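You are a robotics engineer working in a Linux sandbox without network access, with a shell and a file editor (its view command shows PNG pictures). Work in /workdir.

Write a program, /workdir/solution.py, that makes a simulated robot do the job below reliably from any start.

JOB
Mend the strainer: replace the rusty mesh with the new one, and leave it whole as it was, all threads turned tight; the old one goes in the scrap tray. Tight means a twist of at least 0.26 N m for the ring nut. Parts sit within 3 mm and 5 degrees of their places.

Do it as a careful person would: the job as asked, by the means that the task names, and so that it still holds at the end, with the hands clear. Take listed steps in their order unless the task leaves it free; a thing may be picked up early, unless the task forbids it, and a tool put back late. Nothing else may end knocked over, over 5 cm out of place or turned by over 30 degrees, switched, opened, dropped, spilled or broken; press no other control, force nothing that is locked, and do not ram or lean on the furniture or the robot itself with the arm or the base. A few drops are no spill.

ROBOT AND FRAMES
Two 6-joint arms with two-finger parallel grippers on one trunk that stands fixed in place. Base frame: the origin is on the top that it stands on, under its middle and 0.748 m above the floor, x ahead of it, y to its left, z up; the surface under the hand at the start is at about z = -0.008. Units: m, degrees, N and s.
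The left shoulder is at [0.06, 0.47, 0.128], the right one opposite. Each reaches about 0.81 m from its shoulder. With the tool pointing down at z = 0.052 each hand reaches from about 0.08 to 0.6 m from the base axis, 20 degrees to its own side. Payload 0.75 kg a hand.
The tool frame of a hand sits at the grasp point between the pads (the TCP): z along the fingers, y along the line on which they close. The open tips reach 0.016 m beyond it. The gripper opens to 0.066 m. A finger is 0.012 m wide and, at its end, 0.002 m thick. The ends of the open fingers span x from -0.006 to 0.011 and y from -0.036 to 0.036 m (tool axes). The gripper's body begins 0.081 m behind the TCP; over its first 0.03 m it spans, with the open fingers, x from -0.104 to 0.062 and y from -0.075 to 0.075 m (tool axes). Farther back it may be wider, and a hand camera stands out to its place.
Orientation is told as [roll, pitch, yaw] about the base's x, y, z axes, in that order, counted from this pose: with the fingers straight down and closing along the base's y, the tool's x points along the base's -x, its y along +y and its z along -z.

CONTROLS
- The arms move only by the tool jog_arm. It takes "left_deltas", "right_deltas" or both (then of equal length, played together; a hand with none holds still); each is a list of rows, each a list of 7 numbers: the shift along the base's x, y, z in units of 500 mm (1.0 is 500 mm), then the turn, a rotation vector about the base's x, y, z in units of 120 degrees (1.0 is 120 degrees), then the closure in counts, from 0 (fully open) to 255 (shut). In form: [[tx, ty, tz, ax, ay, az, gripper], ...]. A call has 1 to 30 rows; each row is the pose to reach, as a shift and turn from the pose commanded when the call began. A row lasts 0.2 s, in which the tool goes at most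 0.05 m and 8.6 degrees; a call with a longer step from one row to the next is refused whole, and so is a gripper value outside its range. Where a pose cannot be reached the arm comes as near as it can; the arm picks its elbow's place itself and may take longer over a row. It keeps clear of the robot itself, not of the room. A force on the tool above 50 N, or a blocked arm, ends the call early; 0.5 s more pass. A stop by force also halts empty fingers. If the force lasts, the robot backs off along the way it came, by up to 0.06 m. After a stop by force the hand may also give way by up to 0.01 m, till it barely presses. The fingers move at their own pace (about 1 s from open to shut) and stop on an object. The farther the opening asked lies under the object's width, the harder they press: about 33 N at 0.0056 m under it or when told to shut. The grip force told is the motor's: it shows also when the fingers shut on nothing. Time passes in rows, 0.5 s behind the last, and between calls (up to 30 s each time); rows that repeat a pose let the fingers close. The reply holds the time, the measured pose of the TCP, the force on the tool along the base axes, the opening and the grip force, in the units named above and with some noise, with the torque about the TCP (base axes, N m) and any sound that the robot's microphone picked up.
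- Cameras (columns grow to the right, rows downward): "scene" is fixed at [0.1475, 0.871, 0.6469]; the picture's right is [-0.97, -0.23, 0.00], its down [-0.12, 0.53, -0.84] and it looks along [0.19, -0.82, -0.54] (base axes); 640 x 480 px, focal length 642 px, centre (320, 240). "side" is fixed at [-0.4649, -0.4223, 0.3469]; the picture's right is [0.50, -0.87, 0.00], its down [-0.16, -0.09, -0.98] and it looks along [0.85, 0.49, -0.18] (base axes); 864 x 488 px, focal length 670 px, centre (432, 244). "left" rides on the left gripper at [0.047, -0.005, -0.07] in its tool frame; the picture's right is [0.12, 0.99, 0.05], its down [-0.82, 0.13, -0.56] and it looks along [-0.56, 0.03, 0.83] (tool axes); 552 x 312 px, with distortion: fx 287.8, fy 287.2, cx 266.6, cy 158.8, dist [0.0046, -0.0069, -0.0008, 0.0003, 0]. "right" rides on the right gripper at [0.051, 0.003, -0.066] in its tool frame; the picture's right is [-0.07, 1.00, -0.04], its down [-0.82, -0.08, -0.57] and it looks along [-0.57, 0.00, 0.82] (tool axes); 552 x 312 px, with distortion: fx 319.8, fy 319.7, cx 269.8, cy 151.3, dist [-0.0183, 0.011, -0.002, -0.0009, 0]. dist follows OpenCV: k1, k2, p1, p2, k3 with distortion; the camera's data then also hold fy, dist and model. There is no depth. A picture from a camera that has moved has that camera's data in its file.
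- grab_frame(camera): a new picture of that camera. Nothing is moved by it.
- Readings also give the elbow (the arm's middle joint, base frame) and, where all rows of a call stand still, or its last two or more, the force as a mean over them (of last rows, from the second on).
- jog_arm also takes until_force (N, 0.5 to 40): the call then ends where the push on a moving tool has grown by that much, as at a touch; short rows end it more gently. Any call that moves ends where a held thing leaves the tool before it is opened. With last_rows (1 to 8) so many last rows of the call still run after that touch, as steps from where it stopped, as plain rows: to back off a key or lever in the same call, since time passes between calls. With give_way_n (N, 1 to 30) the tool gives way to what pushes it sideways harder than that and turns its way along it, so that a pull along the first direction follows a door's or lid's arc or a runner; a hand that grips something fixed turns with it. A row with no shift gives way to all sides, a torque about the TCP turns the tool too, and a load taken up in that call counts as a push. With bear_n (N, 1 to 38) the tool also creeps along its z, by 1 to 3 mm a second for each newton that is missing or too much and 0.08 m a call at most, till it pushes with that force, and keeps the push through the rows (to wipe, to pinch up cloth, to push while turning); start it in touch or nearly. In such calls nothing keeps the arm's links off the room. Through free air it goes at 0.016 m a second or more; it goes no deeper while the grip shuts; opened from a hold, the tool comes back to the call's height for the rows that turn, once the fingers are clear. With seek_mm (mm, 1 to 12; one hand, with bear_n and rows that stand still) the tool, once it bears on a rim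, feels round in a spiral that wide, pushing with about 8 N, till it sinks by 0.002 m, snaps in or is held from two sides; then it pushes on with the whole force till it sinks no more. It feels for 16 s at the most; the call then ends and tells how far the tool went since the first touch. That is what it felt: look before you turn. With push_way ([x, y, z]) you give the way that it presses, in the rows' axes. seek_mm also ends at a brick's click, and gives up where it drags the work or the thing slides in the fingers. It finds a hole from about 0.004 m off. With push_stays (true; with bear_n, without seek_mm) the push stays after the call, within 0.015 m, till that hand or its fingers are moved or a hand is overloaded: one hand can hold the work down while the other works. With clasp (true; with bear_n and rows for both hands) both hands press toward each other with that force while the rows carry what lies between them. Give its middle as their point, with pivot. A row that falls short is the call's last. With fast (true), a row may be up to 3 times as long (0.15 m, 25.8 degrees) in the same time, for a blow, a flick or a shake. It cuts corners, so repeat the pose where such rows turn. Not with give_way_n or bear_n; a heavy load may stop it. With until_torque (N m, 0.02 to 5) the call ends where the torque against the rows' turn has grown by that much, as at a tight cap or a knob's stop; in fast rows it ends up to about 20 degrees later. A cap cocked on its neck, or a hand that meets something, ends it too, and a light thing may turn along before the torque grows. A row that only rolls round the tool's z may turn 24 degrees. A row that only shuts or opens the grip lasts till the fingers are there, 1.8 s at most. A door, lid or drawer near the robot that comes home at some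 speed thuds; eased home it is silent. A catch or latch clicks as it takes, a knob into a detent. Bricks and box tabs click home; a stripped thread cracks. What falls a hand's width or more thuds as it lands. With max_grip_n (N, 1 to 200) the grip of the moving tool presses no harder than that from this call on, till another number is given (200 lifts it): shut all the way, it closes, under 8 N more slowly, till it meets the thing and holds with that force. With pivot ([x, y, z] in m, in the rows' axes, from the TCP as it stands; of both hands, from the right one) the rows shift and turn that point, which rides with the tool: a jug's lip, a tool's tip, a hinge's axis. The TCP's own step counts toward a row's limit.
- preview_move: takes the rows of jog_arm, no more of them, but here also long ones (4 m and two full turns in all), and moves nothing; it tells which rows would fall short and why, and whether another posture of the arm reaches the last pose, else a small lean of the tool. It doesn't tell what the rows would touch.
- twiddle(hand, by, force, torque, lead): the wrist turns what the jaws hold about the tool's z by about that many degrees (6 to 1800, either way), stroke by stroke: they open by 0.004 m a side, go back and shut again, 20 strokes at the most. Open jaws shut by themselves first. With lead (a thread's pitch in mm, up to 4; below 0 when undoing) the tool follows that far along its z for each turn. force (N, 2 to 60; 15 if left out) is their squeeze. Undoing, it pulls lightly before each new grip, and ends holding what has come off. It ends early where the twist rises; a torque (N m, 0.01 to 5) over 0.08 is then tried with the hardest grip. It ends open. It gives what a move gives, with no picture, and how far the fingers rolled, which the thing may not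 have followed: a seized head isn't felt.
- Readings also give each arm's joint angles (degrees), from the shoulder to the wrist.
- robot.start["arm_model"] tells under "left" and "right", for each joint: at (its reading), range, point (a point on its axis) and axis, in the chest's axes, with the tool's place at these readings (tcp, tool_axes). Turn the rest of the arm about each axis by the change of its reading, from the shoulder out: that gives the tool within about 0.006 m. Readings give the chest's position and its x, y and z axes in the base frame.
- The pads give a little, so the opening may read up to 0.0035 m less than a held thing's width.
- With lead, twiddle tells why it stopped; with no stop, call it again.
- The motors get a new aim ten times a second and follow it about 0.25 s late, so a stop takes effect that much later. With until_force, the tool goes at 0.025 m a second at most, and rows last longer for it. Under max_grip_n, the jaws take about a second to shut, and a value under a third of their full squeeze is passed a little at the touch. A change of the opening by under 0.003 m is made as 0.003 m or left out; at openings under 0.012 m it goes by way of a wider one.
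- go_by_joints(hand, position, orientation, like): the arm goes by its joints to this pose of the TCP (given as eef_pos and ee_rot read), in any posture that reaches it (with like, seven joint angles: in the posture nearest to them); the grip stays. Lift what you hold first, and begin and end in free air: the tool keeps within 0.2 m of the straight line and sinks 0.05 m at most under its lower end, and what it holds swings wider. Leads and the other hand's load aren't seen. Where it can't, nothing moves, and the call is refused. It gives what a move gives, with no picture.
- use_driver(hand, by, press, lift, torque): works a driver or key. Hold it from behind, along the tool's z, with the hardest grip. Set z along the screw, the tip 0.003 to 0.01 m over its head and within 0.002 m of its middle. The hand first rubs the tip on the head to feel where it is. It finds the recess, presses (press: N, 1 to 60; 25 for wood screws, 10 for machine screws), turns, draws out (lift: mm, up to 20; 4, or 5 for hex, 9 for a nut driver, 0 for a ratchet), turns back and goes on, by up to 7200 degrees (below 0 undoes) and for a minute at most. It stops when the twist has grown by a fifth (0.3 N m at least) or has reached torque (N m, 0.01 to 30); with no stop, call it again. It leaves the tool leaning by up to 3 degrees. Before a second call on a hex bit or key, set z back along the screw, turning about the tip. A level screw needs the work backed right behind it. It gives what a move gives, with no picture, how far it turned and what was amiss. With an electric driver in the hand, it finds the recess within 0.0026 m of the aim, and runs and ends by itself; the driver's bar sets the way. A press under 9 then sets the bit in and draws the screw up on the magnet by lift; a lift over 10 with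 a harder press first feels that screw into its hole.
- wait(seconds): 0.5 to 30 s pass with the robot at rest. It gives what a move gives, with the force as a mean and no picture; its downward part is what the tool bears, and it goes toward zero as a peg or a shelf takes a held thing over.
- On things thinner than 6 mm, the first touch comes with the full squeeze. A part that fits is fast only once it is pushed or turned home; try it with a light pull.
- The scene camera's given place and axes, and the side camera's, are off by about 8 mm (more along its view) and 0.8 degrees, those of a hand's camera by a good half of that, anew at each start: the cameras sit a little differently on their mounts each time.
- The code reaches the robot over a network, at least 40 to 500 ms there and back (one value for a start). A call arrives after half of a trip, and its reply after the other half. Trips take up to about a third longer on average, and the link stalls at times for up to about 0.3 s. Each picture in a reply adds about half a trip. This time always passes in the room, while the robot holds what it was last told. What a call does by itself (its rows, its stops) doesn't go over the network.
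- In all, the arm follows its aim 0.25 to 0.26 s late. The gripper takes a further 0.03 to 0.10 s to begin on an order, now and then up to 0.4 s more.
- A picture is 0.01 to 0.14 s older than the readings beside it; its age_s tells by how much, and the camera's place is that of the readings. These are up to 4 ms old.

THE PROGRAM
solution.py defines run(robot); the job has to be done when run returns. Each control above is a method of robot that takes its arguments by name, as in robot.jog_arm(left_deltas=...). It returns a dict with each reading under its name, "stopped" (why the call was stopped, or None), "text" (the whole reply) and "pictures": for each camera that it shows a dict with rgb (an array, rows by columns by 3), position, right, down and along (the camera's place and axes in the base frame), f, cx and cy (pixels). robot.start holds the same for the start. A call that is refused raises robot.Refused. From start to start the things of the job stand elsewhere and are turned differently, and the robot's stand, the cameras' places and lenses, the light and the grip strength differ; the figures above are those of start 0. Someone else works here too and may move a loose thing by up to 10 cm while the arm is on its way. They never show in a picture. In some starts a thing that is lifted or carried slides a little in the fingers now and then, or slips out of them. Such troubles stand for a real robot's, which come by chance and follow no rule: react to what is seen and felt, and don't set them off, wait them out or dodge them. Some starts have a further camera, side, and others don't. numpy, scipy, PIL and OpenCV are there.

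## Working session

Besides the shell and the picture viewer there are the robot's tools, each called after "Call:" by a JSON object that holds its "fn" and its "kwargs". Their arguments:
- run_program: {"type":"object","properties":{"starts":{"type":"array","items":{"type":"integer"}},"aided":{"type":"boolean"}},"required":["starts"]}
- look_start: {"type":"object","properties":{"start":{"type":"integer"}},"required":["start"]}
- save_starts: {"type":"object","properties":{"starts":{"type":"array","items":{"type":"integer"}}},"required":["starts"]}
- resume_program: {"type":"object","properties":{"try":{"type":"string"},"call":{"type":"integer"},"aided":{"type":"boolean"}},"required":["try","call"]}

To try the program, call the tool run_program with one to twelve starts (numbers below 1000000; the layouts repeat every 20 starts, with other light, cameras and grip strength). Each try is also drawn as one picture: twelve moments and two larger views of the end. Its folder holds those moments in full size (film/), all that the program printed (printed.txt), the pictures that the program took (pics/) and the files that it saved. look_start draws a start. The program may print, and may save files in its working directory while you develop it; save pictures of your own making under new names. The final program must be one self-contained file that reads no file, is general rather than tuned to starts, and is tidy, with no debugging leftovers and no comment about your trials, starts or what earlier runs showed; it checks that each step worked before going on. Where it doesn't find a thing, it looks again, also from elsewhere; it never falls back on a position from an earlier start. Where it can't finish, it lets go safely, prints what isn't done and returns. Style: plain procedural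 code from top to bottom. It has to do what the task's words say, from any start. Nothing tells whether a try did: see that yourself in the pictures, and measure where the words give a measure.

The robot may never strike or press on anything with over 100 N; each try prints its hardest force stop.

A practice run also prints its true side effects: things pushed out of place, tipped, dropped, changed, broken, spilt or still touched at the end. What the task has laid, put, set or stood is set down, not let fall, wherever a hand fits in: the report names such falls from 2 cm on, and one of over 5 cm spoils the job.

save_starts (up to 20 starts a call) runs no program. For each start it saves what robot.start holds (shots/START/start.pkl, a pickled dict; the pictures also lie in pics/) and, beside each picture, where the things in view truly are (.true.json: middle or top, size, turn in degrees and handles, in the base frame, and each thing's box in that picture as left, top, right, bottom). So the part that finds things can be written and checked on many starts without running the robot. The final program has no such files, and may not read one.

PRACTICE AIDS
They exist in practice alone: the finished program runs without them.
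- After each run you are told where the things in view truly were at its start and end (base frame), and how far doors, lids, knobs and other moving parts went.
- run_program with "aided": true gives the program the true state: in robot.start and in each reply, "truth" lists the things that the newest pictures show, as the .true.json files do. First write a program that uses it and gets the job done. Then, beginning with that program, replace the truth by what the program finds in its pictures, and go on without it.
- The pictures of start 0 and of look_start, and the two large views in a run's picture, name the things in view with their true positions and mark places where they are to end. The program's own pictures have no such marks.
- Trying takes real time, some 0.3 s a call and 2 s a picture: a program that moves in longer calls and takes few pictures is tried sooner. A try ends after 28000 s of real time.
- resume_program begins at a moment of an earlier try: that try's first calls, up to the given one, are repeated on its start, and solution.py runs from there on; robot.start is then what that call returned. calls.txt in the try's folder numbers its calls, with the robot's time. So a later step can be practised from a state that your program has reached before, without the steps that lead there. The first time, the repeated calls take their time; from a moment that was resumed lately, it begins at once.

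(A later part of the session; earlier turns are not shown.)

```bash
cd /workdir && cat v3/e_find.py
```

```text
# ---------------------------------------------------------------- finding things

SEEN, SURE = 0.2, 0.27


def lose(hand):
    """Note that the held part has left the fingers; over the head, it has sunk onto that."""
    held, S.held[hand] = S.held[hand], None
    S.last_seen[held.name] = np.r_[place(hand)[:2], floor(hand)]
    if norm((place(hand) - S.head[hand])[:2]) < 10:
        set_stage(PARTS[held.name].stage)


def watch(hand):
    """Take a picture; if the hand holds a part, note how that now sits and leave it out of the view."""
    view, held = look(hand), S.held[hand]
    if held:
        if opening(hand) < 5:
            raise Trouble("the %s has left the fingers" % held.name)
        guess = view.tcp + view.tool @ held.origin, view.tool @ held.axes
        pivot = -held.origin @ held.axes[:, 2]
        near, far = [track(view, held.stack, *guess, spread, pivot) for spread in ((1, 0.7, 1, 0.7, 1.5, 0.01), (4, 1, 5, 2, 9, 0.01))]
        fit = far if far.score > near.score + 0.04 else near
        held.origin, held.axes = view.tool.T @ (fit.origin - view.tcp), view.tool.T @ fit.axes
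        shadow = np.zeros(view.hidden.shape, np.uint8)
        cv2.fillConvexPoly(shadow, cv2.convexHull(pixels_of(view, hull(held.stack, fit.origin, fit.axes)).astype(np.int32)), 1)
        view.hidden |= cv2.dilate(shadow, np.ones((9, 9))) > 0
    return view


def gaze(hand, spot, height, yaw=None):
    """Look at a spot from at least this far above it, past the fingers and what they hold."""
    yaw = outward(hand, spot) if yaw is None else yaw
    for _ in range(3):
        back, side = 0.4 * height - 20, 0.56 * (height + 68) if S.held[hand] else 0
        p = max((spot + about_z(yaw) @ [-back, way * side, height] for way in (-1, 1)),
                key=lambda q: min(norm(q[:2]), 200) - stretch(hand, q) / 4)
        p[:2] *= max(1, 155 / norm(p[:2]))
        p = drawn_in(hand, p, posture(yaw))
        p[2] = max(p[2], safe_height(hand, p, p))
        height = p[2] - spot[2]
    travel(hand, drawn_in(hand, p, posture(yaw)), posture(yaw))
    return watch(hand)


def in_work_area(hand, spot):
    return -40 < spot[0] < (S.head[hand][0] + 190 if hand in S.head else 400) and abs(spot[1]) < 380


def search(hand, near, height, detect, what):
    """Look at a place, then from higher up all round it, until a picture shows the thing."""
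    spots = spots_round(near, ((0, 1), (100, 5), (190, 8)), outward(hand, near) + 180)
    for spot, above in [(near, height)] + [(spot, 235 - near[2]) for spot in spots if in_work_area(hand, spot)]:
        found = detect(gaze(hand, spot, above))
        if found is not None:
            return found
    raise Trouble("the %s is nowhere to be seen" % what)


def close_fits(view, stack, places, spread, pivot):
    """Close fits at the best of the scanned places, where the picture bears them out."""
    places = sorted(places, key=lambda entry: -entry[0])[:10]
    fits = [track(view, stack, origin, axes, spread, pivot) for _, origin, axes in places]
    return [fit for fit in fits if fit.score > SEEN]


def colour_share(view, name, fit):
    """How much of a placed part has the part's colour."""
    kind = PARTS[name]
    points = np.vstack([rim(0.6 * kind.radius, z, 12)[0] for z in kind.patch])
    pixels = pixels_of(view, points @ fit.axes.T + fit.origin)
    return lookup(coloured(view, kind.colour), pixels).sum() / max(lookup(~view.hidden, pixels).sum(), 6)


def detect_part(view, name, near, reach):
    """A loose part near a place, standing or, if it is a mesh, lying."""
    kind, ground = PARTS[name], np.r_[near[:2], floor(view.hand)]
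    places = scan(view, kind.stack, ground, np.eye(3), reach)
    fits = close_fits(view, kind.stack, places, (2, 2, 3, 1, 1, 0.01), kind.height / 2)
    if kind.shape == "mesh":
        poses = [about_z(yaw) @ turn([0, 90, 0]) for yaw in range(0, 180, 10)]
        places = [entry for axes in poses for entry in scan(view, kind.stack, ground + 8 * UP - 27 * axes[:, 2], axes, reach)]
        fits += [fit for fit in close_fits(view, kind.stack, places, (4, 2, 2, 4, 1, 0.01), kind.height / 2) if fit.weakest > 0.09]
    return clearest(fit for fit in fits if fit.seen > 0.7 and colour_share(view, name, fit) > 0.35
                    and in_work_area(view.hand, fit.origin) and all(norm((middle_of(name, fit) - p)[:2]) > 20 for p in S.mirages))


def middle_of(name, fit):
    return fit.origin + fit.axes[:, 2] * PARTS[name].height / 2


def find_part(hand, name):
    """Search for a loose part and make sure of it from close by."""
    S.loose.pop(name, None)
    S.mirages = []

    def detect(view):
        near = S.last_seen.get(name, view.tcp)
        fit = detect_part(view, name, near, 45) or detect_part(view, name, spots_at(view, [270, 110], floor(hand))[0], view.eye[2])
        if fit and view.tcp[2] - floor(hand) > PARTS[name].height + 100:
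            middle = middle_of(name, fit)
            fit = detect_part(gaze(hand, middle, 100), name, middle, 45)
            S.mirages += [] if fit else [middle]
        return fit

    known = name in S.last_seen
    near = S.last_seen[name] if known else S.head[hand] + [-55, -70, 0]
    fit = search(hand, near, PARTS[name].height + 70 if known else 235, detect, name)
    S.loose[name] = S.last_seen[name] = np.r_[middle_of(name, fit)[:2], floor(hand)]
    return fit


def follow(view, name, fit):
    """Refresh the pose of a loose part from a picture in which it should be about where it was."""
    kind = PARTS[name]
    spread = (2, 2, 0.5 if name == "plug" else 2.5, 0.5, 0.5, 0.01) if fit.axes[2, 2] > 0.5 else (2.5, 2, 2, 3, 0.5, 0.01)
    fits = close_fits(view, kind.stack, scan(view, kind.stack, fit.origin, fit.axes, 20), spread, kind.height / 2)
    if not fits:
        raise Trouble("the %s is not where it was" % name)
    return clearest(fits)


def note_head(view, fit):
    """Take over the head's place and, as the head stands upright, the lean of the hand."""
    hand, level = view.hand, turn_onto(fit.axes[:, 2], UP)
    swing = about_z(outward(hand, view.tcp))
    S.lean[hand] = swing.T @ level @ swing @ S.lean[hand]
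    S.head[hand] = view.tcp + level @ (fit.origin - view.tcp)
    S.heading[hand] = bearing(fit.axes[:, 0])
    view.tool, view.axes, view.eye = level @ view.tool, level @ view.axes, view.tcp + level @ (view.eye - view.tcp)


def fit_head(view, spread):
    """The head about where it was; it may have slid and turned a little."""
    head, heading = S.head[view.hand], S.heading[view.hand]
    fit = track(view, S.stack, head, about_z(heading), spread, 60)
    if fit.score < SURE:
        rough = best(track(view, S.stack, head, about_z(heading + angle), (8, 8, *spread[2:5], 5), 60) for angle in range(-36, 37, 12))
        fit = best([fit, track(view, S.stack, rough.origin, rough.axes, spread, 60)])
    return fit


def sight_head(view, spread=(2.5, 2.5, 1.5, 0.3, 0.3, 2.5)):
    """Refresh the head's place, unless the hand's load hides it."""
    seen = judge(view, S.stack, S.head[view.hand], about_z(S.heading[view.hand])).seen
    if seen > 0.11:
        fit = fit_head(view, spread)
        if fit.score > min(SEEN, seen):
            note_head(view, fit)
        elif seen > 0.25:
            raise Trouble("the strainer is not where it was")


def detect_head(view):
    """The strainer anywhere in a picture: by its knob, or else by its round parts."""
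    hand = view.hand
    if S.stage == WHOLE:
        _, _, sizes, middles = cv2.connectedComponentsWithStats(coloured(view, "red").astype(np.uint8))
        spots = spots_at(view, middles, floor(hand) + 146)
        areas = sizes[:, 4] * (((spots - view.eye) @ view.axes[:, 2]) / view.picture["f"]) ** 2
        feet, pivot, spread = spots[(areas > 800) & (areas < 4000) & (sizes[:, 4] > 400)] - 146 * UP, 146, (8, 8, 8, 3, 3, 5)
    else:
        round_parts = {name: foot for name, foot in S.stack.items() if name != "head"}
        places = sorted(scan(view, round_parts, S.head[hand], np.eye(3), 160), key=lambda entry: -entry[0])
        feet, pivot, spread = [origin for _, origin, _ in places[:3]], 60, (3, 3, 4, 1.5, 1.5, 5)
    fits = [track(view, S.stack, foot, about_z(heading), spread, pivot) for foot in feet[:4] for heading in range(-180, 0, 15)]
    fits = close_fits(view, S.stack, [(fit.score, fit.origin, fit.axes) for fit in fits], (3, 3, 3, 1, 1, 2), pivot)
    return best(fit for fit in fits if fit.seen > (0.3 if S.held[hand] else 0.6))


def find_head(hand, yaw=None):
    """Get a good look at the strainer, searching for it if need be."""
    def detect(view):
        fit = detect_head(view)
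        if fit:
            note_head(view, fit)
        return fit

    for _ in range(3):
        if hand in S.head:
            view = gaze(hand, S.head[hand] + 60 * UP, 150 if S.stage == WHOLE else 115, yaw)
            fit = fit_head(view, (6, 6, 5, 1.3, 1.3, 5))
            if fit.score > SEEN + 0.03 and fit.seen > 0.25:
                note_head(view, fit)
                sight_head(view)
                return view
        near = S.head.get(hand, next(iter(S.head.values()), np.array([210.0, 30, 0])))
        search(hand, near + 60 * UP, 180, detect, "strainer")
    raise Trouble("the strainer cannot be made out")


def square_up(hand):
    """Find how far the hand is truly rolled from its reading, by how the head shifts as the hand moves aside."""
    p, R, head = place(hand), tool_axes(hand), S.head[hand]
    aside = max((p + 75 * way * R[:, 1] for way in (-1, 1)), key=lambda q: norm(q[:2]))
    glide(hand, drawn_in(hand, aside, R), R)
    sight_head(watch(hand), (5, 5, 2, 0.1, 0.1, 2))
    step = place(hand) - p
    error = wrap(bearing(step) - bearing(step + head - S.head[hand]))
    print("skew", hand, error, step, S.head[hand] - head)  # DBG
    if abs(error) < 9:
        S.skew[hand] -= error
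        S.heading[hand] += error
        S.head[hand] = p + about_z(error) @ (head - p)


def gauge(view, name):
    """How far above its seat and how aslant a part sits on the head; None if it is not there."""
    head, kind = S.head[view.hand], PARTS[name]
    shape = max(kind.stack, key=kind.stack.get)
    fit = track(view, {shape: 0}, head + SEATS[shape] * UP, np.eye(3), (0.3, 0.3, 3, 2.5, 2.5, 0.01), 8)
    fit.origin = fit.origin - kind.stack[shape] * fit.axes[:, 2]
    print("gauge", name, fit.score, colour_share(view, name, fit), fit.origin[2] - head[2] - SEATS[kind.shape], norm(turn_of(turn_onto(fit.axes[:, 2], UP))))  # DBG
    if fit.score < SEEN or colour_share(view, name, fit) < 0.35:
        return None
    return fit.origin[2] - head[2] - SEATS[kind.shape], norm(turn_of(turn_onto(fit.axes[:, 2], UP)))


CELL, CELLS = 5.0, 141


def cells_round(middle):
    """The cells of a level map round a place."""
    steps = (np.arange(CELLS) - CELLS // 2) * CELL
    return middle + np.stack([*np.meshgrid(steps, steps, indexing="ij"), np.zeros((CELLS, CELLS))], -1)


def detect_tray(view):
    """The middle of the tray's floor: a yellow patch of its size with the board round it."""
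    cells = cells_round(np.r_[view.tcp[:2], floor(view.hand) + 12])
    pixels = pixels_of(view, cells)
    yellow, board, seen = [lookup(mask, pixels).astype(np.float32) for mask in (coloured(view, "yellow"), coloured(view, "board"), ~view.hidden)]
    radius = np.hypot(*np.mgrid[-19:20, -19:20]) * CELL
    disc, border = radius < 58, (radius > 76) & (radius < 95)
    score = cv2.filter2D(2 * yellow - seen, -1, disc / disc.sum())
    score *= cv2.filter2D(board - 0.3 * seen - yellow, -1, border / border.sum()) > 0
    index = np.unravel_index(score.argmax(), score.shape)
    return cells[index] - 8 * UP if score[index] > 0.55 else None


def find_tray(hand):
    near = S.head[hand] + [80, -170, 0] if S.tray is None else S.tray
    S.tray = search(hand, near, 220, detect_tray, "scrap tray")


def free_spot(hand, name, fetcher):
    """A bare place on the board, well away from the head, where this hand can put a part for that one to fetch."""
    head = S.head[hand]
    cells, free = cells_round(head), np.zeros((CELLS, CELLS), bool)
    p = np.r_[head[:2], max(head[2] + 210, safe_height(hand, head, head))]
    travel(hand, drawn_in(hand, p, DOWN), posture(outward(hand, head)))
    for angle in (0, 50, 100, 150):
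        roll(hand, -np.sign(outward(hand, head)) * angle - wrist(hand))
        view = watch(hand)
        free |= lookup(cv2.medianBlur(coloured(view, "board").astype(np.uint8), 5), pixels_of(view, cells)) > 0
    roll(hand, -outward(hand, head) - wrist(hand))
    room = cv2.distanceTransform(free.astype(np.uint8), cv2.DIST_L2, 5) * CELL
    for spot, radius, _ in obstacles(hand):
        room = np.minimum(room, np.linalg.norm((cells - spot)[..., :2], axis=2) - radius)
    away, *reaches = [np.linalg.norm((cells - spot)[..., :2], axis=2) for spot in (head, shoulder(hand), shoulder(fetcher))]
    usable = (away > 95 + PARTS[name].radius) & (np.minimum(*reaches) > 260) & (np.maximum(*reaches) < 540)
    merit = np.where(usable, np.minimum(room, 70) - away / 15 - np.abs(cells - head)[..., 0] / 20, -np.inf)
    index = np.unravel_index(merit.argmax(), merit.shape)
    if room[index] < PARTS[name].radius + 12:
        raise Trouble("there is no room to put the %s down" % name)
    return cells[index]
```

```bash
cd /workdir && cat v3/f_handle.py
```

```text
# ---------------------------------------------------------------- handling parts

MEETING = np.array([200.0, 0.0, 265.0])


def upright(hand, spot, R):
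    """The tool pose near these axes at which the held part stands on a spot; with none, the TCP is there."""
    held = S.held[hand]
    if not held:
        return spot, R
    R = turn_onto(R @ held.axes[:, 2], UP) @ R
    return spot - R @ held.origin, R


def seize(hand, name, origin, axes):
    """Shut the fingers on a part that has this pose."""
    kind = PARTS[name]
    p, R = place(hand), tool_axes(hand)
    if abs(grip(hand, 0) - kind.width) > 4:
        raise Trouble("the fingers missed the %s" % name)
    S.held[hand] = types.SimpleNamespace(name=name, stack=dict(kind.carried), origin=R.T @ (origin - p) * [1, 0, 1], axes=R.T @ axes)
    S.loose.pop(name, None)


def release(hand):
    """Let the held part go and rise clear of it."""
    kind = PARTS[S.held[hand].name]
    ease(hand)
    p, R, top = place(hand), tool_axes(hand), hull(S.held[hand].stack, *held_pose(hand))[:, 2].max()
    S.held[hand] = None
    grip(hand, kind.gape)
    glide(hand, drawn_in(hand, np.r_[p[:2], top + 30], R), R, 10)


def close_in(hand, name, foot, R):
    """The last step before a grip: the plug's short handle is found by touching the disc under it."""
    if name == "plug":
        grip(hand, 20)
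        if not feel(hand, foot + 18 * UP, R, 6):
            raise Trouble("the fingers did not meet the plug")


def take(hand, name, tilt=0.0):
    """Pick up a loose part."""
    kind = PARTS[name]
    fit = find_standing(hand, name)
    R = stance(hand, fit.origin + kind.hold * UP, kind.gape, tilt, but=[name])
    travel(hand, fit.origin + (kind.height + 35) * UP, R)
    for height, across in ((kind.height + 25, 2), (kind.height + 12, 1.2), (kind.hold, 0.8), (kind.hold, 1.2)):
        fit.axes = np.eye(3)
        fit = follow(watch(hand), name, fit)
        settle(hand, fit.origin + height * UP, R, across)
        if height > kind.height + 20:
            grip(hand, kind.gape)
    close_in(hand, name, fit.origin, R)
    seize(hand, name, fit.origin, np.eye(3))
    watch(hand)
    glide(hand, place(hand) + 30 * UP, R, 10)
    watch(hand)


def take_lying(hand, name, fit):
    """Pick up a lying mesh by one end, from the board's side if there is room; the hand leans away from the mast."""
    kind, middle = PARTS[name], middle_of(name, fit)

    def axes_for(yaw):
        way = about_z(yaw)[:, 0]
        bank = -15 * np.sign(np.cross(way, middle)[2]) if norm(middle[:2]) < 150 else 0
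        return turn(way * bank) @ posture(yaw, 35), way

    def merit(yaw):
        R, way = axes_for(yaw)
        room = min(clearance(middle - 17 * way + 10 * UP, R, kind.gape, obstacles(hand, [name])), 0)
        return room - max(0, abs(wrap(yaw - outward(hand, middle))) - 120) - 10 * np.sign(way @ (S.head[hand] - middle))

    yaw = max((bearing(fit.axes[:, 2]) + flip for flip in (0, 180)), key=merit)
    R, way = axes_for(yaw)
    travel(hand, middle - 30 * way - 85 * R[:, 2], R)
    grip(hand, kind.gape)
    for distance in (45, 20, 6):
        fit = follow(watch(hand), name, fit)
        R, way = axes_for(yaw + wrap(bearing(fit.axes[:, 2]) - yaw, 180))
        p = middle_of(name, fit) - 17 * way + 11 * np.cross(way, R[:, 1]) - distance * R[:, 2]
        settle(hand, p, R, 1.5)
    fit = follow(watch(hand), name, fit)
    if not feel(hand, p - 18 * UP, R, 5):
        raise Trouble("the fingers did not get down to the %s" % name)
    ease(hand)
    seize(hand, name, middle_of(name, fit) + way * kind.height / 2, turn_onto(UP, -way))
    glide(hand, place(hand) - 60 * R[:, 2], R, 10)
    watch(hand)


def ready_place(hand):
    return MEETING + [35, 175 * SIDE[hand], 0]


def detect_offer(view, stack, origin, axes, reach):
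    """The mesh that the other hand holds out, within this reach of a guess."""
    places = [entry for z in np.linspace(-0.5, 0.5, 5) * reach for entry in scan(view, stack, origin + z * axes[:, 2], axes, reach, axes[:, :2])]
    for spread in ((5, 5, 8, 4, 4, 0.01), (2, 2, 4, 2, 2, 0.01)):
        fits = close_fits(view, stack, places + [(1, origin, axes)], spread, 0)
        places = [(fit.score, fit.origin, fit.axes) for fit in fits]
    if not fits:
        raise Trouble("the %s hand does not see the mesh" % view.hand)
    return clearest(fits)


def reach_for_offer(hand, stack, origin, axes, facing):
    """Bring the open fingers round the free end of the mesh; they go on only where two looks agree."""
    fit, depths = detect_offer(watch(hand), stack, origin, axes, 55), [-50, -25, -8, 4, 13]
    for _ in range(10):
        R = turn_onto(facing[:, 2], fit.axes[:, 2]) @ facing
        settle(hand, fit.origin + R @ [15 if depths[0] < -30 else 0, 0, depths[0]], R, 1.5, 1.5)
        before, fit = fit, detect_offer(watch(hand), stack, fit.origin, fit.axes, 30 if depths[0] < -20 else 8)
        print("apart", depths[0], fit.score, tool_axes(hand).T @ (fit.origin - place(hand)))  # DBG
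        depths = depths[1:] if norm(fit.origin - before.origin) < 4 + abs(depths[0]) / 8 else depths
        if not depths:
            return fit
    raise Trouble("the %s hand does not get to the mesh" % hand)


def hand_over(giver, name):
    """One hand holds a mesh out sideways, by itself or by its plug; the other grips its free end and draws it away."""
    taker, held = OTHER[giver], S.held[giver]
    toward = np.array([0.0, SIDE[giver], 0.0])
    stack = {shape: foot - held.stack["mesh"] for shape, foot in held.stack.items()}
    offer = DOWN if "plug" in stack else posture(-90 * SIDE[giver], 35)
    offer, facing = turn_onto(offer @ held.axes[:, 2], toward) @ offer, turn_onto(-UP, toward) @ DOWN
    grip(taker, WIDE)
    for hand in (giver, taker):
        travel(hand, ready_place(hand), DOWN)
    S.at_work = set(HANDS)
    try:
        glide(giver, MEETING - offer @ (held.origin + held.stack["mesh"] * held.axes[:, 2]), offer)
        glide(taker, MEETING - 85 * toward + 30 * facing[:, 0], facing)
        watch(giver)
        origin, axes = held_pose(giver)
        fit = reach_for_offer(taker, stack, origin + held.stack["mesh"] * axes[:, 2], axes, facing)
        seize(taker, name, fit.origin + PARTS[name].height * fit.axes[:, 2], fit.axes @ DOWN)
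        if "plug" not in stack:
            S.held[giver] = None
            grip(giver, WIDE)
        glide(taker, place(taker) - 45 * fit.axes[:, 2], tool_axes(taker), 3)
        del held.stack["mesh"]
    finally:
        for hand in (taker, giver):
            glide(hand, ready_place(hand), DOWN)
    for hand in HANDS:
        watch(hand)


def find_standing(hand, name):
    """Find a loose part; a lying mesh is first passed to the other hand, which stands it up."""
    for _ in range(3):
        take_turn(hand)
        grip(hand, WIDE)
        fit, helper = find_part(hand, name), OTHER[hand]
        if fit.axes[2, 2] > 0.5:
            return fit
        set_aside(helper, helper)
        take_turn(hand)
        take_lying(hand, name, fit)
        hand_over(hand, name)
        set_aside(helper, hand)
    raise Trouble("the %s does not stay upright" % name)


def set_aside(hand, fetcher):
    if S.held[hand]:
        take_turn(hand)
        put_down(hand, free_spot(hand, S.held[hand].name, fetcher))


def put_down(hand, spot):
    """Stand the held part on a spot."""
    name = S.held[hand].name
    kind = PARTS[name]
    R = stance(hand, spot + kind.hold * UP, kind.gape, but=["tray"] if name == "old mesh" else [])
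    spot = spot - min(S.held[hand].stack.values()) * UP
    travel(hand, *upright(hand, spot + 35 * UP, R))
    watch(hand)
    glide(hand, *upright(hand, spot + 12 * UP, R), 10)
    if not feel(hand, *upright(hand, spot - 20 * UP, R), 6):
        raise Trouble("the %s found no footing" % name)
    S.loose[name] = S.last_seen[name] = held_pose(hand)[0]
    release(hand)


def head_stance(hand, height):
    """Tool axes for work on the head, with its pipes to either side of the picture where the reach allows."""
    p = S.head[hand] + height * UP
    tilt = tilt_for(hand, p)
    offset = wrap(S.heading[hand] + 90 - outward(hand, p), 180)
    return posture(outward(hand, p) + (0 if tilt else offset), tilt)


def hover(hand, height, R, across=0.7):
    """Bring the held part's foot, or else the TCP, onto the head's axis at this height."""
    for _ in range(4):
        settle(hand, *upright(hand, S.head[hand] + height * UP, R), across)
        view = watch(hand)
        sight_head(view)
        miss = upright(hand, S.head[hand] + height * UP, R)[0] - place(hand)
        if norm(miss[:2]) < across + 0.2 and abs(miss[2]) < 2.5:
            break
    return view


def come_over(hand, height, R):
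    travel(hand, *upright(hand, S.head[hand] + height * UP, R))
    sight_head(watch(hand), (5, 5, 4, 1, 1, 4))
    hover(hand, height, R, 1.5)


def lift_off(hand, name):
    """Draw the uppermost part off the head."""
    kind = PARTS[name]
    foot = S.stack[kind.shape]
    grip(hand, WIDE)
    find_head(hand)
    R = head_stance(hand, foot + kind.hold + kind.draw)
    come_over(hand, foot + kind.height + 28, R)
    grip(hand, kind.gape)
    hover(hand, foot + kind.hold, R, 0.9)
    close_in(hand, name, S.head[hand] + foot * UP, R)
    seize(hand, name, S.head[hand] + foot * UP, np.eye(3))
    p = place(hand)
    glide(hand, p + 12 * UP, R, 3)
    for _ in range(6):
        if place(hand)[2] < p[2] + 8:
            nudge(hand, 3)
    view, rise = watch(hand), place(hand)[2] - p[2]
    fits = [track(view, {"head": 0}, S.head[hand] + z * UP, about_z(S.heading[hand]), (2, 2, 1.5, 1, 1, 3)) for z in (0, rise)]
    print("lift", name, rise, support(hand), *[x for fit in fits for x in (fit.score, fit.origin - S.head[hand])])  # DBG
    if rise < 8 or best(fits).origin[2] > S.head[hand][2] + 0.6 * rise:
        feel(hand, p - 3 * UP, R, 6)
        release(hand)
        raise Trouble("the %s does not come off" % name)
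    set_stage(kind.stage - 1)
    glide(hand, p + kind.draw * UP, R, 6)


def pass_gate(hand, before, behind, slack, R):
    """Line the held part up at one height and lower it past another; where it catches, try a little to the side."""
    if held_pose(hand)[0][2] > S.head[hand][2] + before + 15:
        feel(hand, *upright(hand, S.head[hand] + (before + 4) * UP, R), 7, 5)
    for offset in spots_round(np.zeros(3), ((0, 1), (slack, 5), (1.9 * slack, 8))):
        hover(hand, before, R, 0.6)
        feel(hand, *upright(hand, S.head[hand] + offset + (behind - 1) * UP, R), 8)
        print("gate", S.held[hand].name, held_pose(hand)[0] - S.head[hand], behind)  # DBG
        if held_pose(hand)[0][2] < S.head[hand][2] + behind:
            return
    raise Trouble("the %s does not go in" % S.held[hand].name)


def seat(hand, name):
    """Lower the held part onto the head and push it home."""
    kind = PARTS[name]
    home = SEATS[kind.shape]
    find_head(hand, yaw_of(head_stance(hand, home + kind.hold + kind.draw)))
    R = head_stance(hand, home + kind.hold + kind.draw)
    come_over(hand, home + kind.draw, R)
    for before, behind, slack in kind.gates:
        pass_gate(hand, home + before, home + behind, slack, R)
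    feel(hand, *upright(hand, S.head[hand] + (home - 8) * UP, R), 8)
    feel(hand, place(hand) - 15 * UP, tool_axes(hand), kind.push)
    print("seat", name, held_pose(hand)[0] - S.head[hand])  # DBG
    set_stage(kind.stage)
    release(hand)
```

```bash
cd /workdir && cat v3/g_job.py; cat v3/dbg.py; cat v3/pre.py; cat mk3.py; cat ed.py
```

```text
# ---------------------------------------------------------------- the ring nut

PITCH, RING_WIDTH, RING_LOOSE, STROKE = 2.0, 55, 53.0, 150
TIGHT, FIRM = 0.26, 0.42


def straddle(hand):
    """Lower the open hand over the knob; gives the height that it reads when its palm touches."""
    take_turn(hand)
    grip(hand, WIDE)
    find_head(hand)
    R = head_stance(hand, 180)
    come_over(hand, 180, R)
    hover(hand, 125, R, 1.5)
    hover(hand, 85, R, 0.9)
    if not feel(hand, S.head[hand] + 70 * UP, R, 5, 1.5):
        raise Trouble("the hand did not meet the knob")
    print("palm", place(hand) - S.head[hand])  # DBG
    return place(hand)[2]


def grip_ring(hand, start, height):
    """Take hold of the ring nut at this height, with the wrist rolled to this angle."""
    for _ in range(3):
        glide(hand, np.r_[place(hand)[:2], height + 7], posture(yaw_of(tool_axes(hand))))
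        roll(hand, start - wrist(hand))
        R = posture(yaw_of(tool_axes(hand)))
        sight_head(watch(hand), (3, 3, 1.5, 0.5, 0.5, 6))
        hover(hand, height + 2 - floor(hand), R, 0.9)
        for _ in range(4):
            settle(hand, np.r_[S.head[hand][:2], height], R, 1.1, 0.6)
            rest(hand)
            if abs(place(hand)[2] - height) < 0.8 and norm((place(hand) - S.head[hand])[:2]) < 1.5:
                break
        print("grip", place(hand) - np.r_[S.head[hand][:2], height], S.heading[hand] - S.first_heading)  # DBG
        if abs(grip(hand, RING_WIDTH - 7) - RING_WIDTH) < 3:
            return
        grip(hand, WIDE)
        height -= 0.7
    raise Trouble("the fingers miss the ring nut")


def bear(hand, force):
    """Press on the strainer with this force, which keeps it from turning on the board."""
    for _ in range(8):
        if abs(force - support(hand)) > 3:
            roll(hand, 0, press=np.clip(force - support(hand), -12, 12))


def turn_ring(hand, angle, step, force):
    """One part of a stroke, in which the hand follows the thread and keeps its push; gives how far it turned."""
    rise, before = min(angle / 360 * PITCH, RING_LOOSE - S.stack["ring"]), wrist(hand)
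    roll(hand, angle, step, rise, 0.6 * (force - support(hand)))
    if opening(hand) < RING_WIDTH - 4:
        raise Trouble("the fingers slipped off the ring nut")
    turned = wrist(hand) - before
    S.stack["ring"] = np.clip(S.stack["ring"] + turned / 360 * PITCH, SEATS["ring"], RING_LOOSE)
    return turned


def leave_ring(hand):
    rest(hand)
    grip(hand, WIDE)


def unscrew():
    hand = S.worker
    palm, undone = straddle(hand), 0
    for _ in range(12):
        grip_ring(hand, -STROKE, palm + 3)
        if not undone:
            bear(hand, 25)
            undone = sum(turn_ring(hand, 6, 2, 25) for _ in range(4))
            if twist(hand) < -0.25:
                raise Trouble("the ring nut sticks")
        bear(hand, 8)
        while wrist(hand) < STROKE - 5 and not fell_short():
            undone += turn_ring(hand, min(60, STROKE - wrist(hand)), 15, 8)
        leave_ring(hand)
        if undone > 1400:
            return
    raise Trouble("the ring nut does not come undone")


def screw():
    """The palm is kept off the knob, so that all the twist that is read goes into the ring nut.
    The twist aimed at is well above the one asked for; that margin shrinks if the head starts to turn along."""
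    hand = S.worker
    palm, idle, wanted = straddle(hand), [0.05], FIRM
    for _ in range(18):
        grip_ring(hand, STROKE, palm + 3.3 + 0.6 * (S.stack["ring"] - SEATS["ring"]))
        if wrap(S.heading[hand] - S.first_heading, 180) < -17:
            raise Trouble("the head turns along with the ring nut")
        bear(hand, 8)
        efforts = 0
        while wrist(hand) > -STROKE and place(hand)[2] > palm + 1.6 and efforts < 7 and not fell_short():
            stiff = twist(hand) > np.median(idle) + 0.12
            if stiff or wanted < FIRM:
                efforts += stiff
                bear(hand, 15 + 2 * efforts)
                turn_ring(hand, -1.5, 2, 15 + 2 * efforts)
            elif S.stack["ring"] < SEATS["ring"] + 0.7:
                turn_ring(hand, -4, 4, 10)
            else:
                turn_ring(hand, -min(45, wrist(hand) + STROKE + 5), 15, 8)
                idle.append(twist(hand))
            if twist(hand) > np.median(idle) + TIGHT:
                nudge(hand, rows=3)
                print("tight", twist(hand), np.median(idle), wanted, place(hand)[2] - palm, support(hand))  # DBG
                if twist(hand) > np.median(idle) + wanted and place(hand)[2] > palm + 1.6:
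                    leave_ring(hand)
                    return
                wanted = max(wanted - 0.012, TIGHT + 0.05)
        leave_ring(hand)
    raise Trouble("the ring nut does not get tight")


# ---------------------------------------------------------------- the job

def begin(robot):
    S.robot, S.reply = robot, robot.start
    S.arm = {hand: arm_model(robot.start, hand) for hand in HANDS}
    S.lean = {hand: np.eye(3) for hand in HANDS}
    S.skew, S.closure, S.held = dict.fromkeys(HANDS, 0.0), dict.fromkeys(HANDS, 0), dict.fromkeys(HANDS)
    S.aim = {hand: forward(hand, read_joints(hand) + 0.67 * SAG)[:2] for hand in HANDS}
    S.strain = {hand: np.zeros(6) for hand in HANDS}
    S.white = {hand: white_of(robot.start["pictures"][hand]) for hand in HANDS}
    S.mount, S.told_mount, S.head, S.heading, S.loose, S.last_seen = {}, {}, {}, {}, {}, {}
    S.tray, S.mirages, S.at_work, S.troubled = None, [], set(HANDS), False
    set_stage(WHOLE)
    for hand in HANDS:
        calibrate(hand, robot.start["pictures"][hand])


def survey():
    for hand in HANDS:
        take_turn(hand)
        find_head(hand)
        square_up(hand)
    S.worker = min(HANDS, key=lambda hand: stretch(hand, S.head[hand]))
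    S.first_heading = S.heading[S.worker]
    find_tray("right")
    find_standing("right", "new mesh")


def open_up():
    """Undo the ring nut and set the bowl aside, with the nut and the knob on it."""
    hand = S.worker
    if S.stage == WHOLE:
        unscrew()
        spot = free_spot(hand, "bowl", hand)
        lift_off(hand, "bowl")
        put_down(hand, spot)
    set_aside(hand, hand)


def draw_plug():
    """Draw the plug off and see whether the old mesh has come along with it."""
    take_turn("left")
    if S.stage == PLUGGED:
        lift_off("left", "plug")
    if S.held["left"]:
        stack = S.held["left"].stack
        stack["mesh"] = SEATS["mesh"] - SEATS["plug"]
        travel("left", ready_place("left"), DOWN)
        mesh = {"mesh": stack.pop("mesh")}
        view = watch("left")
        fit = track(view, mesh, *held_pose("left"), (1, 1, 2, 3, 3, 0.01))
        print("hangs", fit.score, fit.seen)  # DBG
        if fit.score > SEEN:
            stack.update(mesh)
            set_stage(BARE)


def free_old_mesh():
    if S.stage == MESHED:
        take_turn("right")
        lift_off("right", "old mesh")
    elif S.held["left"] and "mesh" in S.held["left"].stack:
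        hand_over("left", "old mesh")


def scrap():
    take_turn("right")
    for _ in range(3):
        find_tray("right")
        if S.held["right"]:
            put_down("right", S.tray)
        elif norm((middle_of("old mesh", find_part("right", "old mesh")) - S.tray)[:2]) < 45:
            return
        else:
            take("right", "old mesh")
    raise Trouble("the old mesh has not been seen in the tray")


def fit_part(hand, name):
    """Put a part on the head and see that it sits there; if it sits badly, it is taken off again."""
    kind = PARTS[name]
    take_turn(hand)
    if S.stage < kind.stage:
        if not S.held[hand] or S.held[hand].name != name:
            set_aside(hand, hand)
            take(hand, name, tilt_for(hand, S.head[hand] + (SEATS[kind.shape] + kind.hold + kind.draw) * UP))
        seat(hand, name)
    if name == "bowl":
        S.stack["ring"] = RING_LOOSE
    view = watch(hand)
    sight_head(view)
    sitting = gauge(view, name) or gauge(find_head(hand), name)
    if not sitting:
        set_stage(kind.stage - 1)
        S.last_seen[name] = S.head[hand]
        raise Trouble("the %s is not on the head" % name)
    if sitting[0] > (3.5 if name == "bowl" else 8) or sitting[1] > 9:
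        lift_off(hand, name)
        raise Trouble("the %s sat badly" % name)


def press_plug():
    """Press on the plug's disc with both finger tips until plug and mesh are home."""
    hand = "left"
    R = head_stance(hand, 150)
    for force in (26, 33, 40):
        come_over(hand, 140, R)
        hover(hand, SEATS["plug"] + PARTS["plug"].hold, R, 0.9)
        close_in(hand, "plug", S.head[hand] + SEATS["plug"] * UP, R)
        feel(hand, place(hand) - 15 * UP, tool_axes(hand), force)
        ease(hand)
        grip(hand, PARTS["plug"].gape)
        rise, slant = gauge(hover(hand, 145, R, 2), "plug") or (np.inf, np.inf)
        if rise < 1.5 and slant < 3.2:
            return
    if rise > 3 or slant > 5:
        raise Trouble("the plug does not go home")


def fit_bowl():
    fit_part(S.worker, "bowl")


def clear_hands():
    for hand in HANDS:
        set_aside(hand, hand)
    take_turn(None)


def recover():
    """After trouble: see what is still held, open the empty hands and rise clear of everything."""
    S.reply = S.robot.wait(seconds=1.5)
    for hand in HANDS:
        if S.held[hand] and opening(hand) < 5:
            lose(hand)
        if hand in S.at_work:
            ease(hand)
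            if not S.held[hand]:
                grip(hand, WIDE)
            p, R = place(hand), tool_axes(hand)
            glide(hand, drawn_in(hand, np.r_[p[:2], max(p[2], safe_height(hand, p, p))], R), R, 10)


def attempt(step, *arguments):
    """Do a step, several times over if need be; tells whether it worked."""
    for _ in range(5):
        try:
            if S.troubled:
                recover()
            S.troubled = False
            step(*arguments)
            return True
        except (Trouble, S.robot.Refused) as trouble:
            print("Trouble: %s." % trouble)
            S.troubled = True
    return False


def run(robot):
    begin(robot)
    steps = [
        ("find the parts", survey),
        ("open the strainer", open_up),
        ("draw the plug", draw_plug),
        ("take the old mesh out", free_old_mesh),
        ("put the old mesh in the tray", scrap),
        ("fit the new mesh", fit_part, "right", "new mesh"),
        ("fit the plug", fit_part, "left", "plug"),
        ("press the plug home", press_plug),
        ("fit the bowl", fit_bowl),
        ("tighten the ring nut", screw),
    ]
    stuck = False
    for text, step, *arguments in steps:
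        if stuck or not attempt(step, *arguments):
            print("Not done: %s." % text)
            stuck = stuck or step is not scrap
    if not attempt(clear_hands):
        print("Not done: take the hands clear.")


import pickle, copy, sys, zlib, base64, traceback
np.set_printoptions(suppress=True, precision=1, linewidth=200)
LOG, MOVES, STEPS, TRUTH, CALLS = [], [], [], {}, [0]
def _who():
    f, o = sys._getframe(2), []
    while f and f.f_code.co_name not in ('attempt', 'run'):
        if not f.f_code.co_name.startswith(('_', '<')): o.append(f.f_code.co_name)
        f = f.f_back
    return '/'.join(o[::-1])
def _state(): return copy.deepcopy({k: x for k, x in vars(S).items() if k not in ('robot', 'reply')})
def _reply(): return {k: x for k, x in S.reply.items() if k not in ('pictures', 'truth', 'arm_model')}
def _truth(r):
    for t in r.get('truth') or []: TRUTH[t['name']] = dict(t, t=r.get('t'))
def look(hand):
    r = S.robot.grab_frame(camera=hand); _truth(r)
    v = make_view(hand, r['pictures'][hand], opening(hand))
    pic = dict(v.picture); pic['rgb'] = cv2.imencode('.jpg', pic['rgb'], [cv2.IMWRITE_JPEG_QUALITY, 97, cv2.IMWRITE_JPEG_SAMPLING_FACTOR, cv2.IMWRITE_JPEG_SAMPLING_FACTOR_444])[1]
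    LOG.append(dict(hand=hand, picture=pic, width=opening(hand), truth=r.get('truth'), reply=_reply(), tag=_who(), state=_state(), fits=[], move=len(MOVES)))
    v.log = LOG[-1]
    return v
_track = track
def track(view, stack, origin, axes, spread, pivot=0.0):
    f = _track(view, stack, origin, axes, spread, pivot)
    if hasattr(view, 'log'): view.log['fits'].append(dict(by=_who().split('/')[-1], stack=dict(stack), guess=origin, origin=f.origin, axes=f.axes, score=f.score, seen=f.seen, eye=view.eye, cam=view.axes))
    return f
_play = play
def play(hand, poses):
    q0, l0, a0 = read_joints(hand), lead(hand), S.aim[hand][0]
    try: _play(hand, poses)
    finally:
        MOVES.append(dict(hand=hand, q0=q0, l0=l0, q1=read_joints(hand), l1=lead(hand), n=len(poses), t=S.reply['t'], F=S.reply[hand + '_contact_force'], T=S.reply[hand + '_ft_torque'], tw=twist(hand), by=_who(), w=opening(hand), heard=S.reply.get('heard'), stopped=S.reply['stopped'], p=place(hand), R=tool_axes(hand), head=S.head.get(hand), aim=S.aim[hand][0], foot=held_pose(hand)[0] if S.held[hand] else None))
        if S.reply['stopped'] or S.reply.get('heard'): print('   !!', S.reply['t'], hand, _who(), S.reply['stopped'], S.reply.get('heard'))
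_attempt = attempt
def attempt(step, *arguments):
    STEPS.append(dict(state=_state(), reply=_reply(), look=len(LOG), move=len(MOVES), name=step.__name__, args=arguments))
    if RESUME and len(STEPS) <= RESUME[0]: return
    if len(STEPS) > STOP: raise SystemError('stop')
    print('#%d' % (len(STEPS) - 1), step.__name__, *arguments[:2], 't', S.reply['t'], 'L', len(LOG), 'M', len(MOVES))
    return _attempt(step, *arguments)
_begin = begin
def begin(robot):
    if RESUME: vars(S).update(pickle.loads(zlib.decompress(base64.b64decode(RESUME[1])))); S.robot = robot
    else: _begin(robot)
_run = run
_print = print
OUT = []
def print(*a): OUT.append(' '.join('%.2f' % x if isinstance(x, float) else str(x) for x in a))
def run(robot):
    try: _run(robot)
    except Exception: OUT.append('END ' + traceback.format_exc()[-500:])
    finally:
        for n, x in (('log', LOG), ('moves', MOVES), ('steps', STEPS)): pickle.dump(x, open(n + '.pkl', 'wb'))
        open('out.txt', 'w').write('\n'.join(OUT) + '\n')
        _print('\n'.join(o[:300] for o in OUT if o.startswith(('Trouble', 'END', 'Not done'))), 'steps', len(STEPS), 't', S.reply['t'], 'L', len(LOG), 'M', len(MOVES))
import sys,glob,json,pickle,copy,os
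sys.path.insert(0,'/workdir')
for _f in sorted(glob.glob('/workdir/v3/[a-z]_*.py')): exec(compile(open(_f).read(),_f,'exec'))
from mont import mont
np.set_printoptions(suppress=True,linewidth=200,precision=1)
def load(run,what='log'): return pickle.load(open(glob.glob('/workdir/runs/%s/%s.pkl'%(run.replace(':','_start'),what))[0],'rb'))
def picture(l):
    p=dict(l['picture'])
    if p['rgb'].ndim<3: p['rgb']=cv2.imdecode(p['rgb'],1)
    return p
def restore(l):
    vars(S).update(copy.deepcopy(l['state'])); S.reply=l['reply']; return make_view(l['hand'],picture(l),l['width'])
def big(rgb,s): return cv2.resize(rgb,None,fx=s,fy=s,interpolation=cv2.INTER_CUBIC)
def draw(im,uv,col,s,r=1):
    for u in np.reshape(uv,(-1,2)):
        if np.isfinite(u).all() and abs(u).max()<3000: cv2.circle(im,tuple(np.round(((u+.5)*s-.5)*8).astype(int)),int(8*r),col,-1,cv2.LINE_AA,3)
def label(im,t,y=14): cv2.putText(im,str(t),(3,y),0,.45,(255,0,255),1,cv2.LINE_AA); return im
def shown(l,s=1,fits=True):
    v=restore(l); im=big(v.picture['rgb'],s); best={}
    for f in l.get('fits',[]) if fits else []:
        k=tuple(f['stack'])
        if k not in best or f['score']>best[k]['score']: best[k]=f
    for j,(f,c) in enumerate(zip(best.values(),((0,255,0),(0,255,255),(255,255,0),(255,0,0)))):
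        v.eye,v.axes=f['eye'],f['cam']; draw(im,outline(v,f['stack'],f['origin'],f['axes'])[1],c,s,.8); label(im,'%s %.2f'%('+'.join(f['stack']),f['score']),30+14*j)
    return im
"""mk3.py [stop=N] [res=RUN:STEP] [final] [extra=FILE]"""
import sys,glob,pickle,base64,zlib,os,py_compile
a=dict((x.split('=')+[''])[:2] for x in sys.argv[1:])
s=''.join(open(f).read() for f in sorted(glob.glob('/workdir/v3/[a-z]_*.py')))
if 'final' in a: s=''.join(l for l in s.splitlines(True) if '# DBG' not in l)
else:
    res=None
    if 'res' in a:
        run,i=a['res'].split(':'); i=int(i); d=glob.glob('/workdir/runs/%s'%run)[0]; l=pickle.load(open(d+'/steps.pkl','rb'))[i]
        res=(i,base64.b64encode(zlib.compress(pickle.dumps(dict(l['state'],reply=l['reply'])))).decode())
        c=[x.split() for x in open(d+'/calls.txt')]; c=min((x for x in c if x[0].isdigit()),key=lambda x:abs(float(x[1])-l['reply']['t']))
        print(os.path.basename(d),'call',c,l['name'],l['reply']['t'])
    s+='\nRESUME = %r\nSTOP = %s\n'%(res,a.get('stop',999))+open('/workdir/v3/dbg.py').read()
    if 'extra' in a: s+=open(a['extra']).read()
open('/workdir/solution.py','w').write(s); py_compile.compile('/workdir/solution.py')

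def sub(f,a,b,n=1):
    f='/workdir/v3/'+[x for x in __import__('os').listdir('/workdir/v3') if x.startswith(f)][0]
    s=open(f).read(); assert s.count(a)==1 or (n==0 and a in s),(f,a,s.count(a)); open(f,'w').write(s.replace(a,b))
def fn(name,new):
    "replace a top-level function"
    import glob,re
    for f in glob.glob('/workdir/v3/[a-z]_*.py'):
        s=open(f).read(); m=re.search(r'^def %s\(.*\n(?:(?:[ ].*)?\n)*'%name,s,re.M)
        if m:
            old=m.group(0); tail=old[len(old.rstrip('\n')):]
            open(f,'w').write(s[:m.start()]+(new.strip('\n')+tail if new.strip() else '')+s[m.end():]); return
    raise KeyError(name)
```

```bash
cd /workdir && ls runs | tail -30; ls xp; cat see.py; cat st.py; cat tw.py; ls shots | wc -l; ls shots/5010 shots/5010/pics; cat shots/5010/pics/*right.true.json | head -80
```

```text
030_start10
031_start10
032_start13
032_start16
032_start17
032_start18
032_start19
032_start2
032_start32
032_start9
033_start0
033_start1
033_start13
033_start17
033_start19
033_start2
033_start3
033_start32
033_start4
033_start9
034_start10013
034_start1005
034_start2006
034_start3007
034_start4008
034_start5010
034_start6011
034_start7014
034_start8015
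034_start9002
fine.py
kon.py
noise.py
prev.py
tight1.py
tight2.py
"""see.py RUN:START i,j,a-b [scale] [cols] [raw]"""
exec(open('/workdir/v3/pre.py').read())
L=load(sys.argv[1]); idx=[]
for x in sys.argv[2].split(','):
    if '-' in x[1:]: a,b=x.split('-'); idx+=range(int(a),min(int(b)+1,len(L)))
    else: idx.append(int(x)%len(L))
s=float(sys.argv[3]) if len(sys.argv)>3 else 1; cols=int(sys.argv[4]) if len(sys.argv)>4 else 3
if os.path.exists('/tmp/m.png'): os.remove('/tmp/m.png')
mont([label(shown(L[i],s,len(sys.argv)<6),'%d %s %s'%(i,L[i]['hand'][0],L[i]['tag'][-50:])) for i in idx],min(cols,len(idx)))
exec(open('/workdir/v3/pre.py').read())
import collections
D=collections.defaultdict(list)
for d in sorted(sum([glob.glob('/workdir/runs/%s_*'%r) for r in sys.argv[1].split(',')],[])):
    L=pickle.load(open(d+'/log.pkl','rb'))
    for j,l in enumerate(L):
        best={}
        for f in l['fits']:
            k=(f['by'],'+'.join(f['stack']),l['state']['held'][l['hand']].name if l['state']['held'][l['hand']] else '')
            if k not in best or f['score']>best[k]['score']: best[k]=f
        for k,f in best.items(): D[k].append((f['score'],f['seen'],d.split('/')[-1].replace('_start',':')+'/%d'%j))
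for k,v in sorted(D.items()):
    v.sort(); a=np.array([x[:2] for x in v]); print(*k,len(v),'score',' '.join('%.2f'%x for x in np.percentile(a[:,0],[0,5,25,50,100])),'seen',' '.join('%.2f'%x for x in np.percentile(a[:,1],[0,50])),[x[2] for x in v[:2]])
exec(open('/workdir/v3/pre.py').read())
rows=[]
for d in sorted(sum([glob.glob('/workdir/runs/%s_*'%r) for r in sys.argv[1].split(',')],[])):
    M=pickle.load(open(d+'/moves.pkl','rb')); tot=0; P=[]
    for m in M:
        if 50<m['w']<60 and m['by'].startswith('screw') and 'grip_ring' not in m['by']:
            tot+=(m['q1'][5]-m['q0'][5])
            if 'turn_ring' in m['by']: P.append((abs(tot),m['tw'],m['F'][2]))
    if P: rows.append((d.split('/')[-1].replace('_start',':'),np.array(P)))
ims=[]
for n,P in rows:
    im=np.full((150,560,3),255,np.uint8); X=lambda a:int((a-980)*2.5); Y=lambda t:int(135-t*200)
    for a in (1080,1145): cv2.line(im,(X(a),0),(X(a),150),(200,200,200))
    for t in (0,.26): cv2.line(im,(0,Y(t)),(560,Y(t)),(200,200,200))
    cv2.polylines(im,[np.array([[X(a),Y(f/60)] for a,t,f in P])],False,(120,200,120))
    cv2.polylines(im,[np.array([[X(a),Y(t)] for a,t,f in P])],False,(0,0,0),1,cv2.LINE_AA); im[:,-1]=0; im[-1]=0
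    ims.append(label(im,n))
mont(ims,3)
60
shots/5010:
pics
start.pkl

shots/5010/pics:
000_left.json
000_left.png
000_left.true.json
000_right.json
000_right.png
000_right.true.json
000_scene.json
000_scene.png
000_scene.true.json
000_side.json
000_side.png
000_side.true.json
{"time_s": 0.0, "things": [{"name": "new mesh", "centre": [0.241, -0.088, 0.026], "size": [0.025, 0.025, 0.055], "yaw": 146.0, "tilt": 0, "foot_top_z": [-0.002, 0.053], "box": [306, -4, 332, 6]}, {"name": "swirl plug", "centre": [0.22, 0.069, 0.102], "size": [0.029, 0.029, 0.022], "yaw": -92.0, "tilt": 0, "foot_top_z": [0.091, 0.113]}, {"name": "strainer bowl", "centre": [0.22, 0.069, 0.096], "size": [0.047, 0.047, 0.095], "yaw": -92.0, "tilt": 0, "foot_top_z": [0.048, 0.143]}, {"name": "ring nut", "centre": [0.22, 0.069, 0.054], "size": [0.057, 0.057, 0.019], "yaw": -92.0, "tilt": 0, "foot_top_z": [0.045, 0.064]}, {"name": "drain knob", "centre": [0.22, 0.069, 0.139], "size": [0.048, 0.048, 0.016], "yaw": -92.0, "tilt": 0, "foot_top_z": [0.131, 0.147]}, {"name": "rusty mesh", "centre": [0.22, 0.069, 0.072], "size": [0.025, 0.025, 0.055], "yaw": -92.0, "tilt": 0, "foot_top_z": [0.044, 0.099]}, {"name": "scrap", "top": [0.351, -0.09, 0.002], "size": [0.104, 0.094], "yaw": -129.0}, {"name": "scrap tray", "centre": [0.351, -0.09, 0.009], "size": [0.11, 0.1, 0.022], "yaw": -129.0, "tilt": 0, "foot_top_z": [-0.002, 0.02], "box": [256, 33, 374, 148]}, {"name": "strainer head", "centre": [0.22, 0.069, 0.028], "size": [0.132, 0.08, 0.06], "yaw": -92.0, "tilt": 0, "foot_top_z": [-0.002, 0.058], "box": [419, -3, 537, 7]}, {"name": "strainer board", "centre": [0.274, 0.079, -0.006], "size": [0.5, 0.3, 0.008], "yaw": -82.0, "tilt": 0, "foot_top_z": [-0.01, -0.002], "box": [237, -4, 554, 161]}, {"name": "strainer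 leaflet", "centre": [0.512, 0.371, 0.123], "size": [0.42, 0.193, 0.265], "yaw": -78.0, "tilt": 0, "foot_top_z": [-0.01, 0.255], "box": [513, 162, 554, 274]}, {"name": "teal t-shirt", "centre": [0.583, -0.054, 0.022], "corners": [[0.479, -0.023, -0.008], [0.667, -0.142, -0.006], [0.69, -0.09, -0.006], [0.52, 0.056, -0.002]], "top_z": 0.101, "own_corners": [[0.661, -0.038, -0.009], [0.59, -0.056, -0.009], [0.52, 0.037, -0.009], [0.648, -0.122, -0.009]], "lies_open": 0.2, "neck": [0.496, -0.043, -0.005], "box": [277, 174, 408, 288]}]}
```

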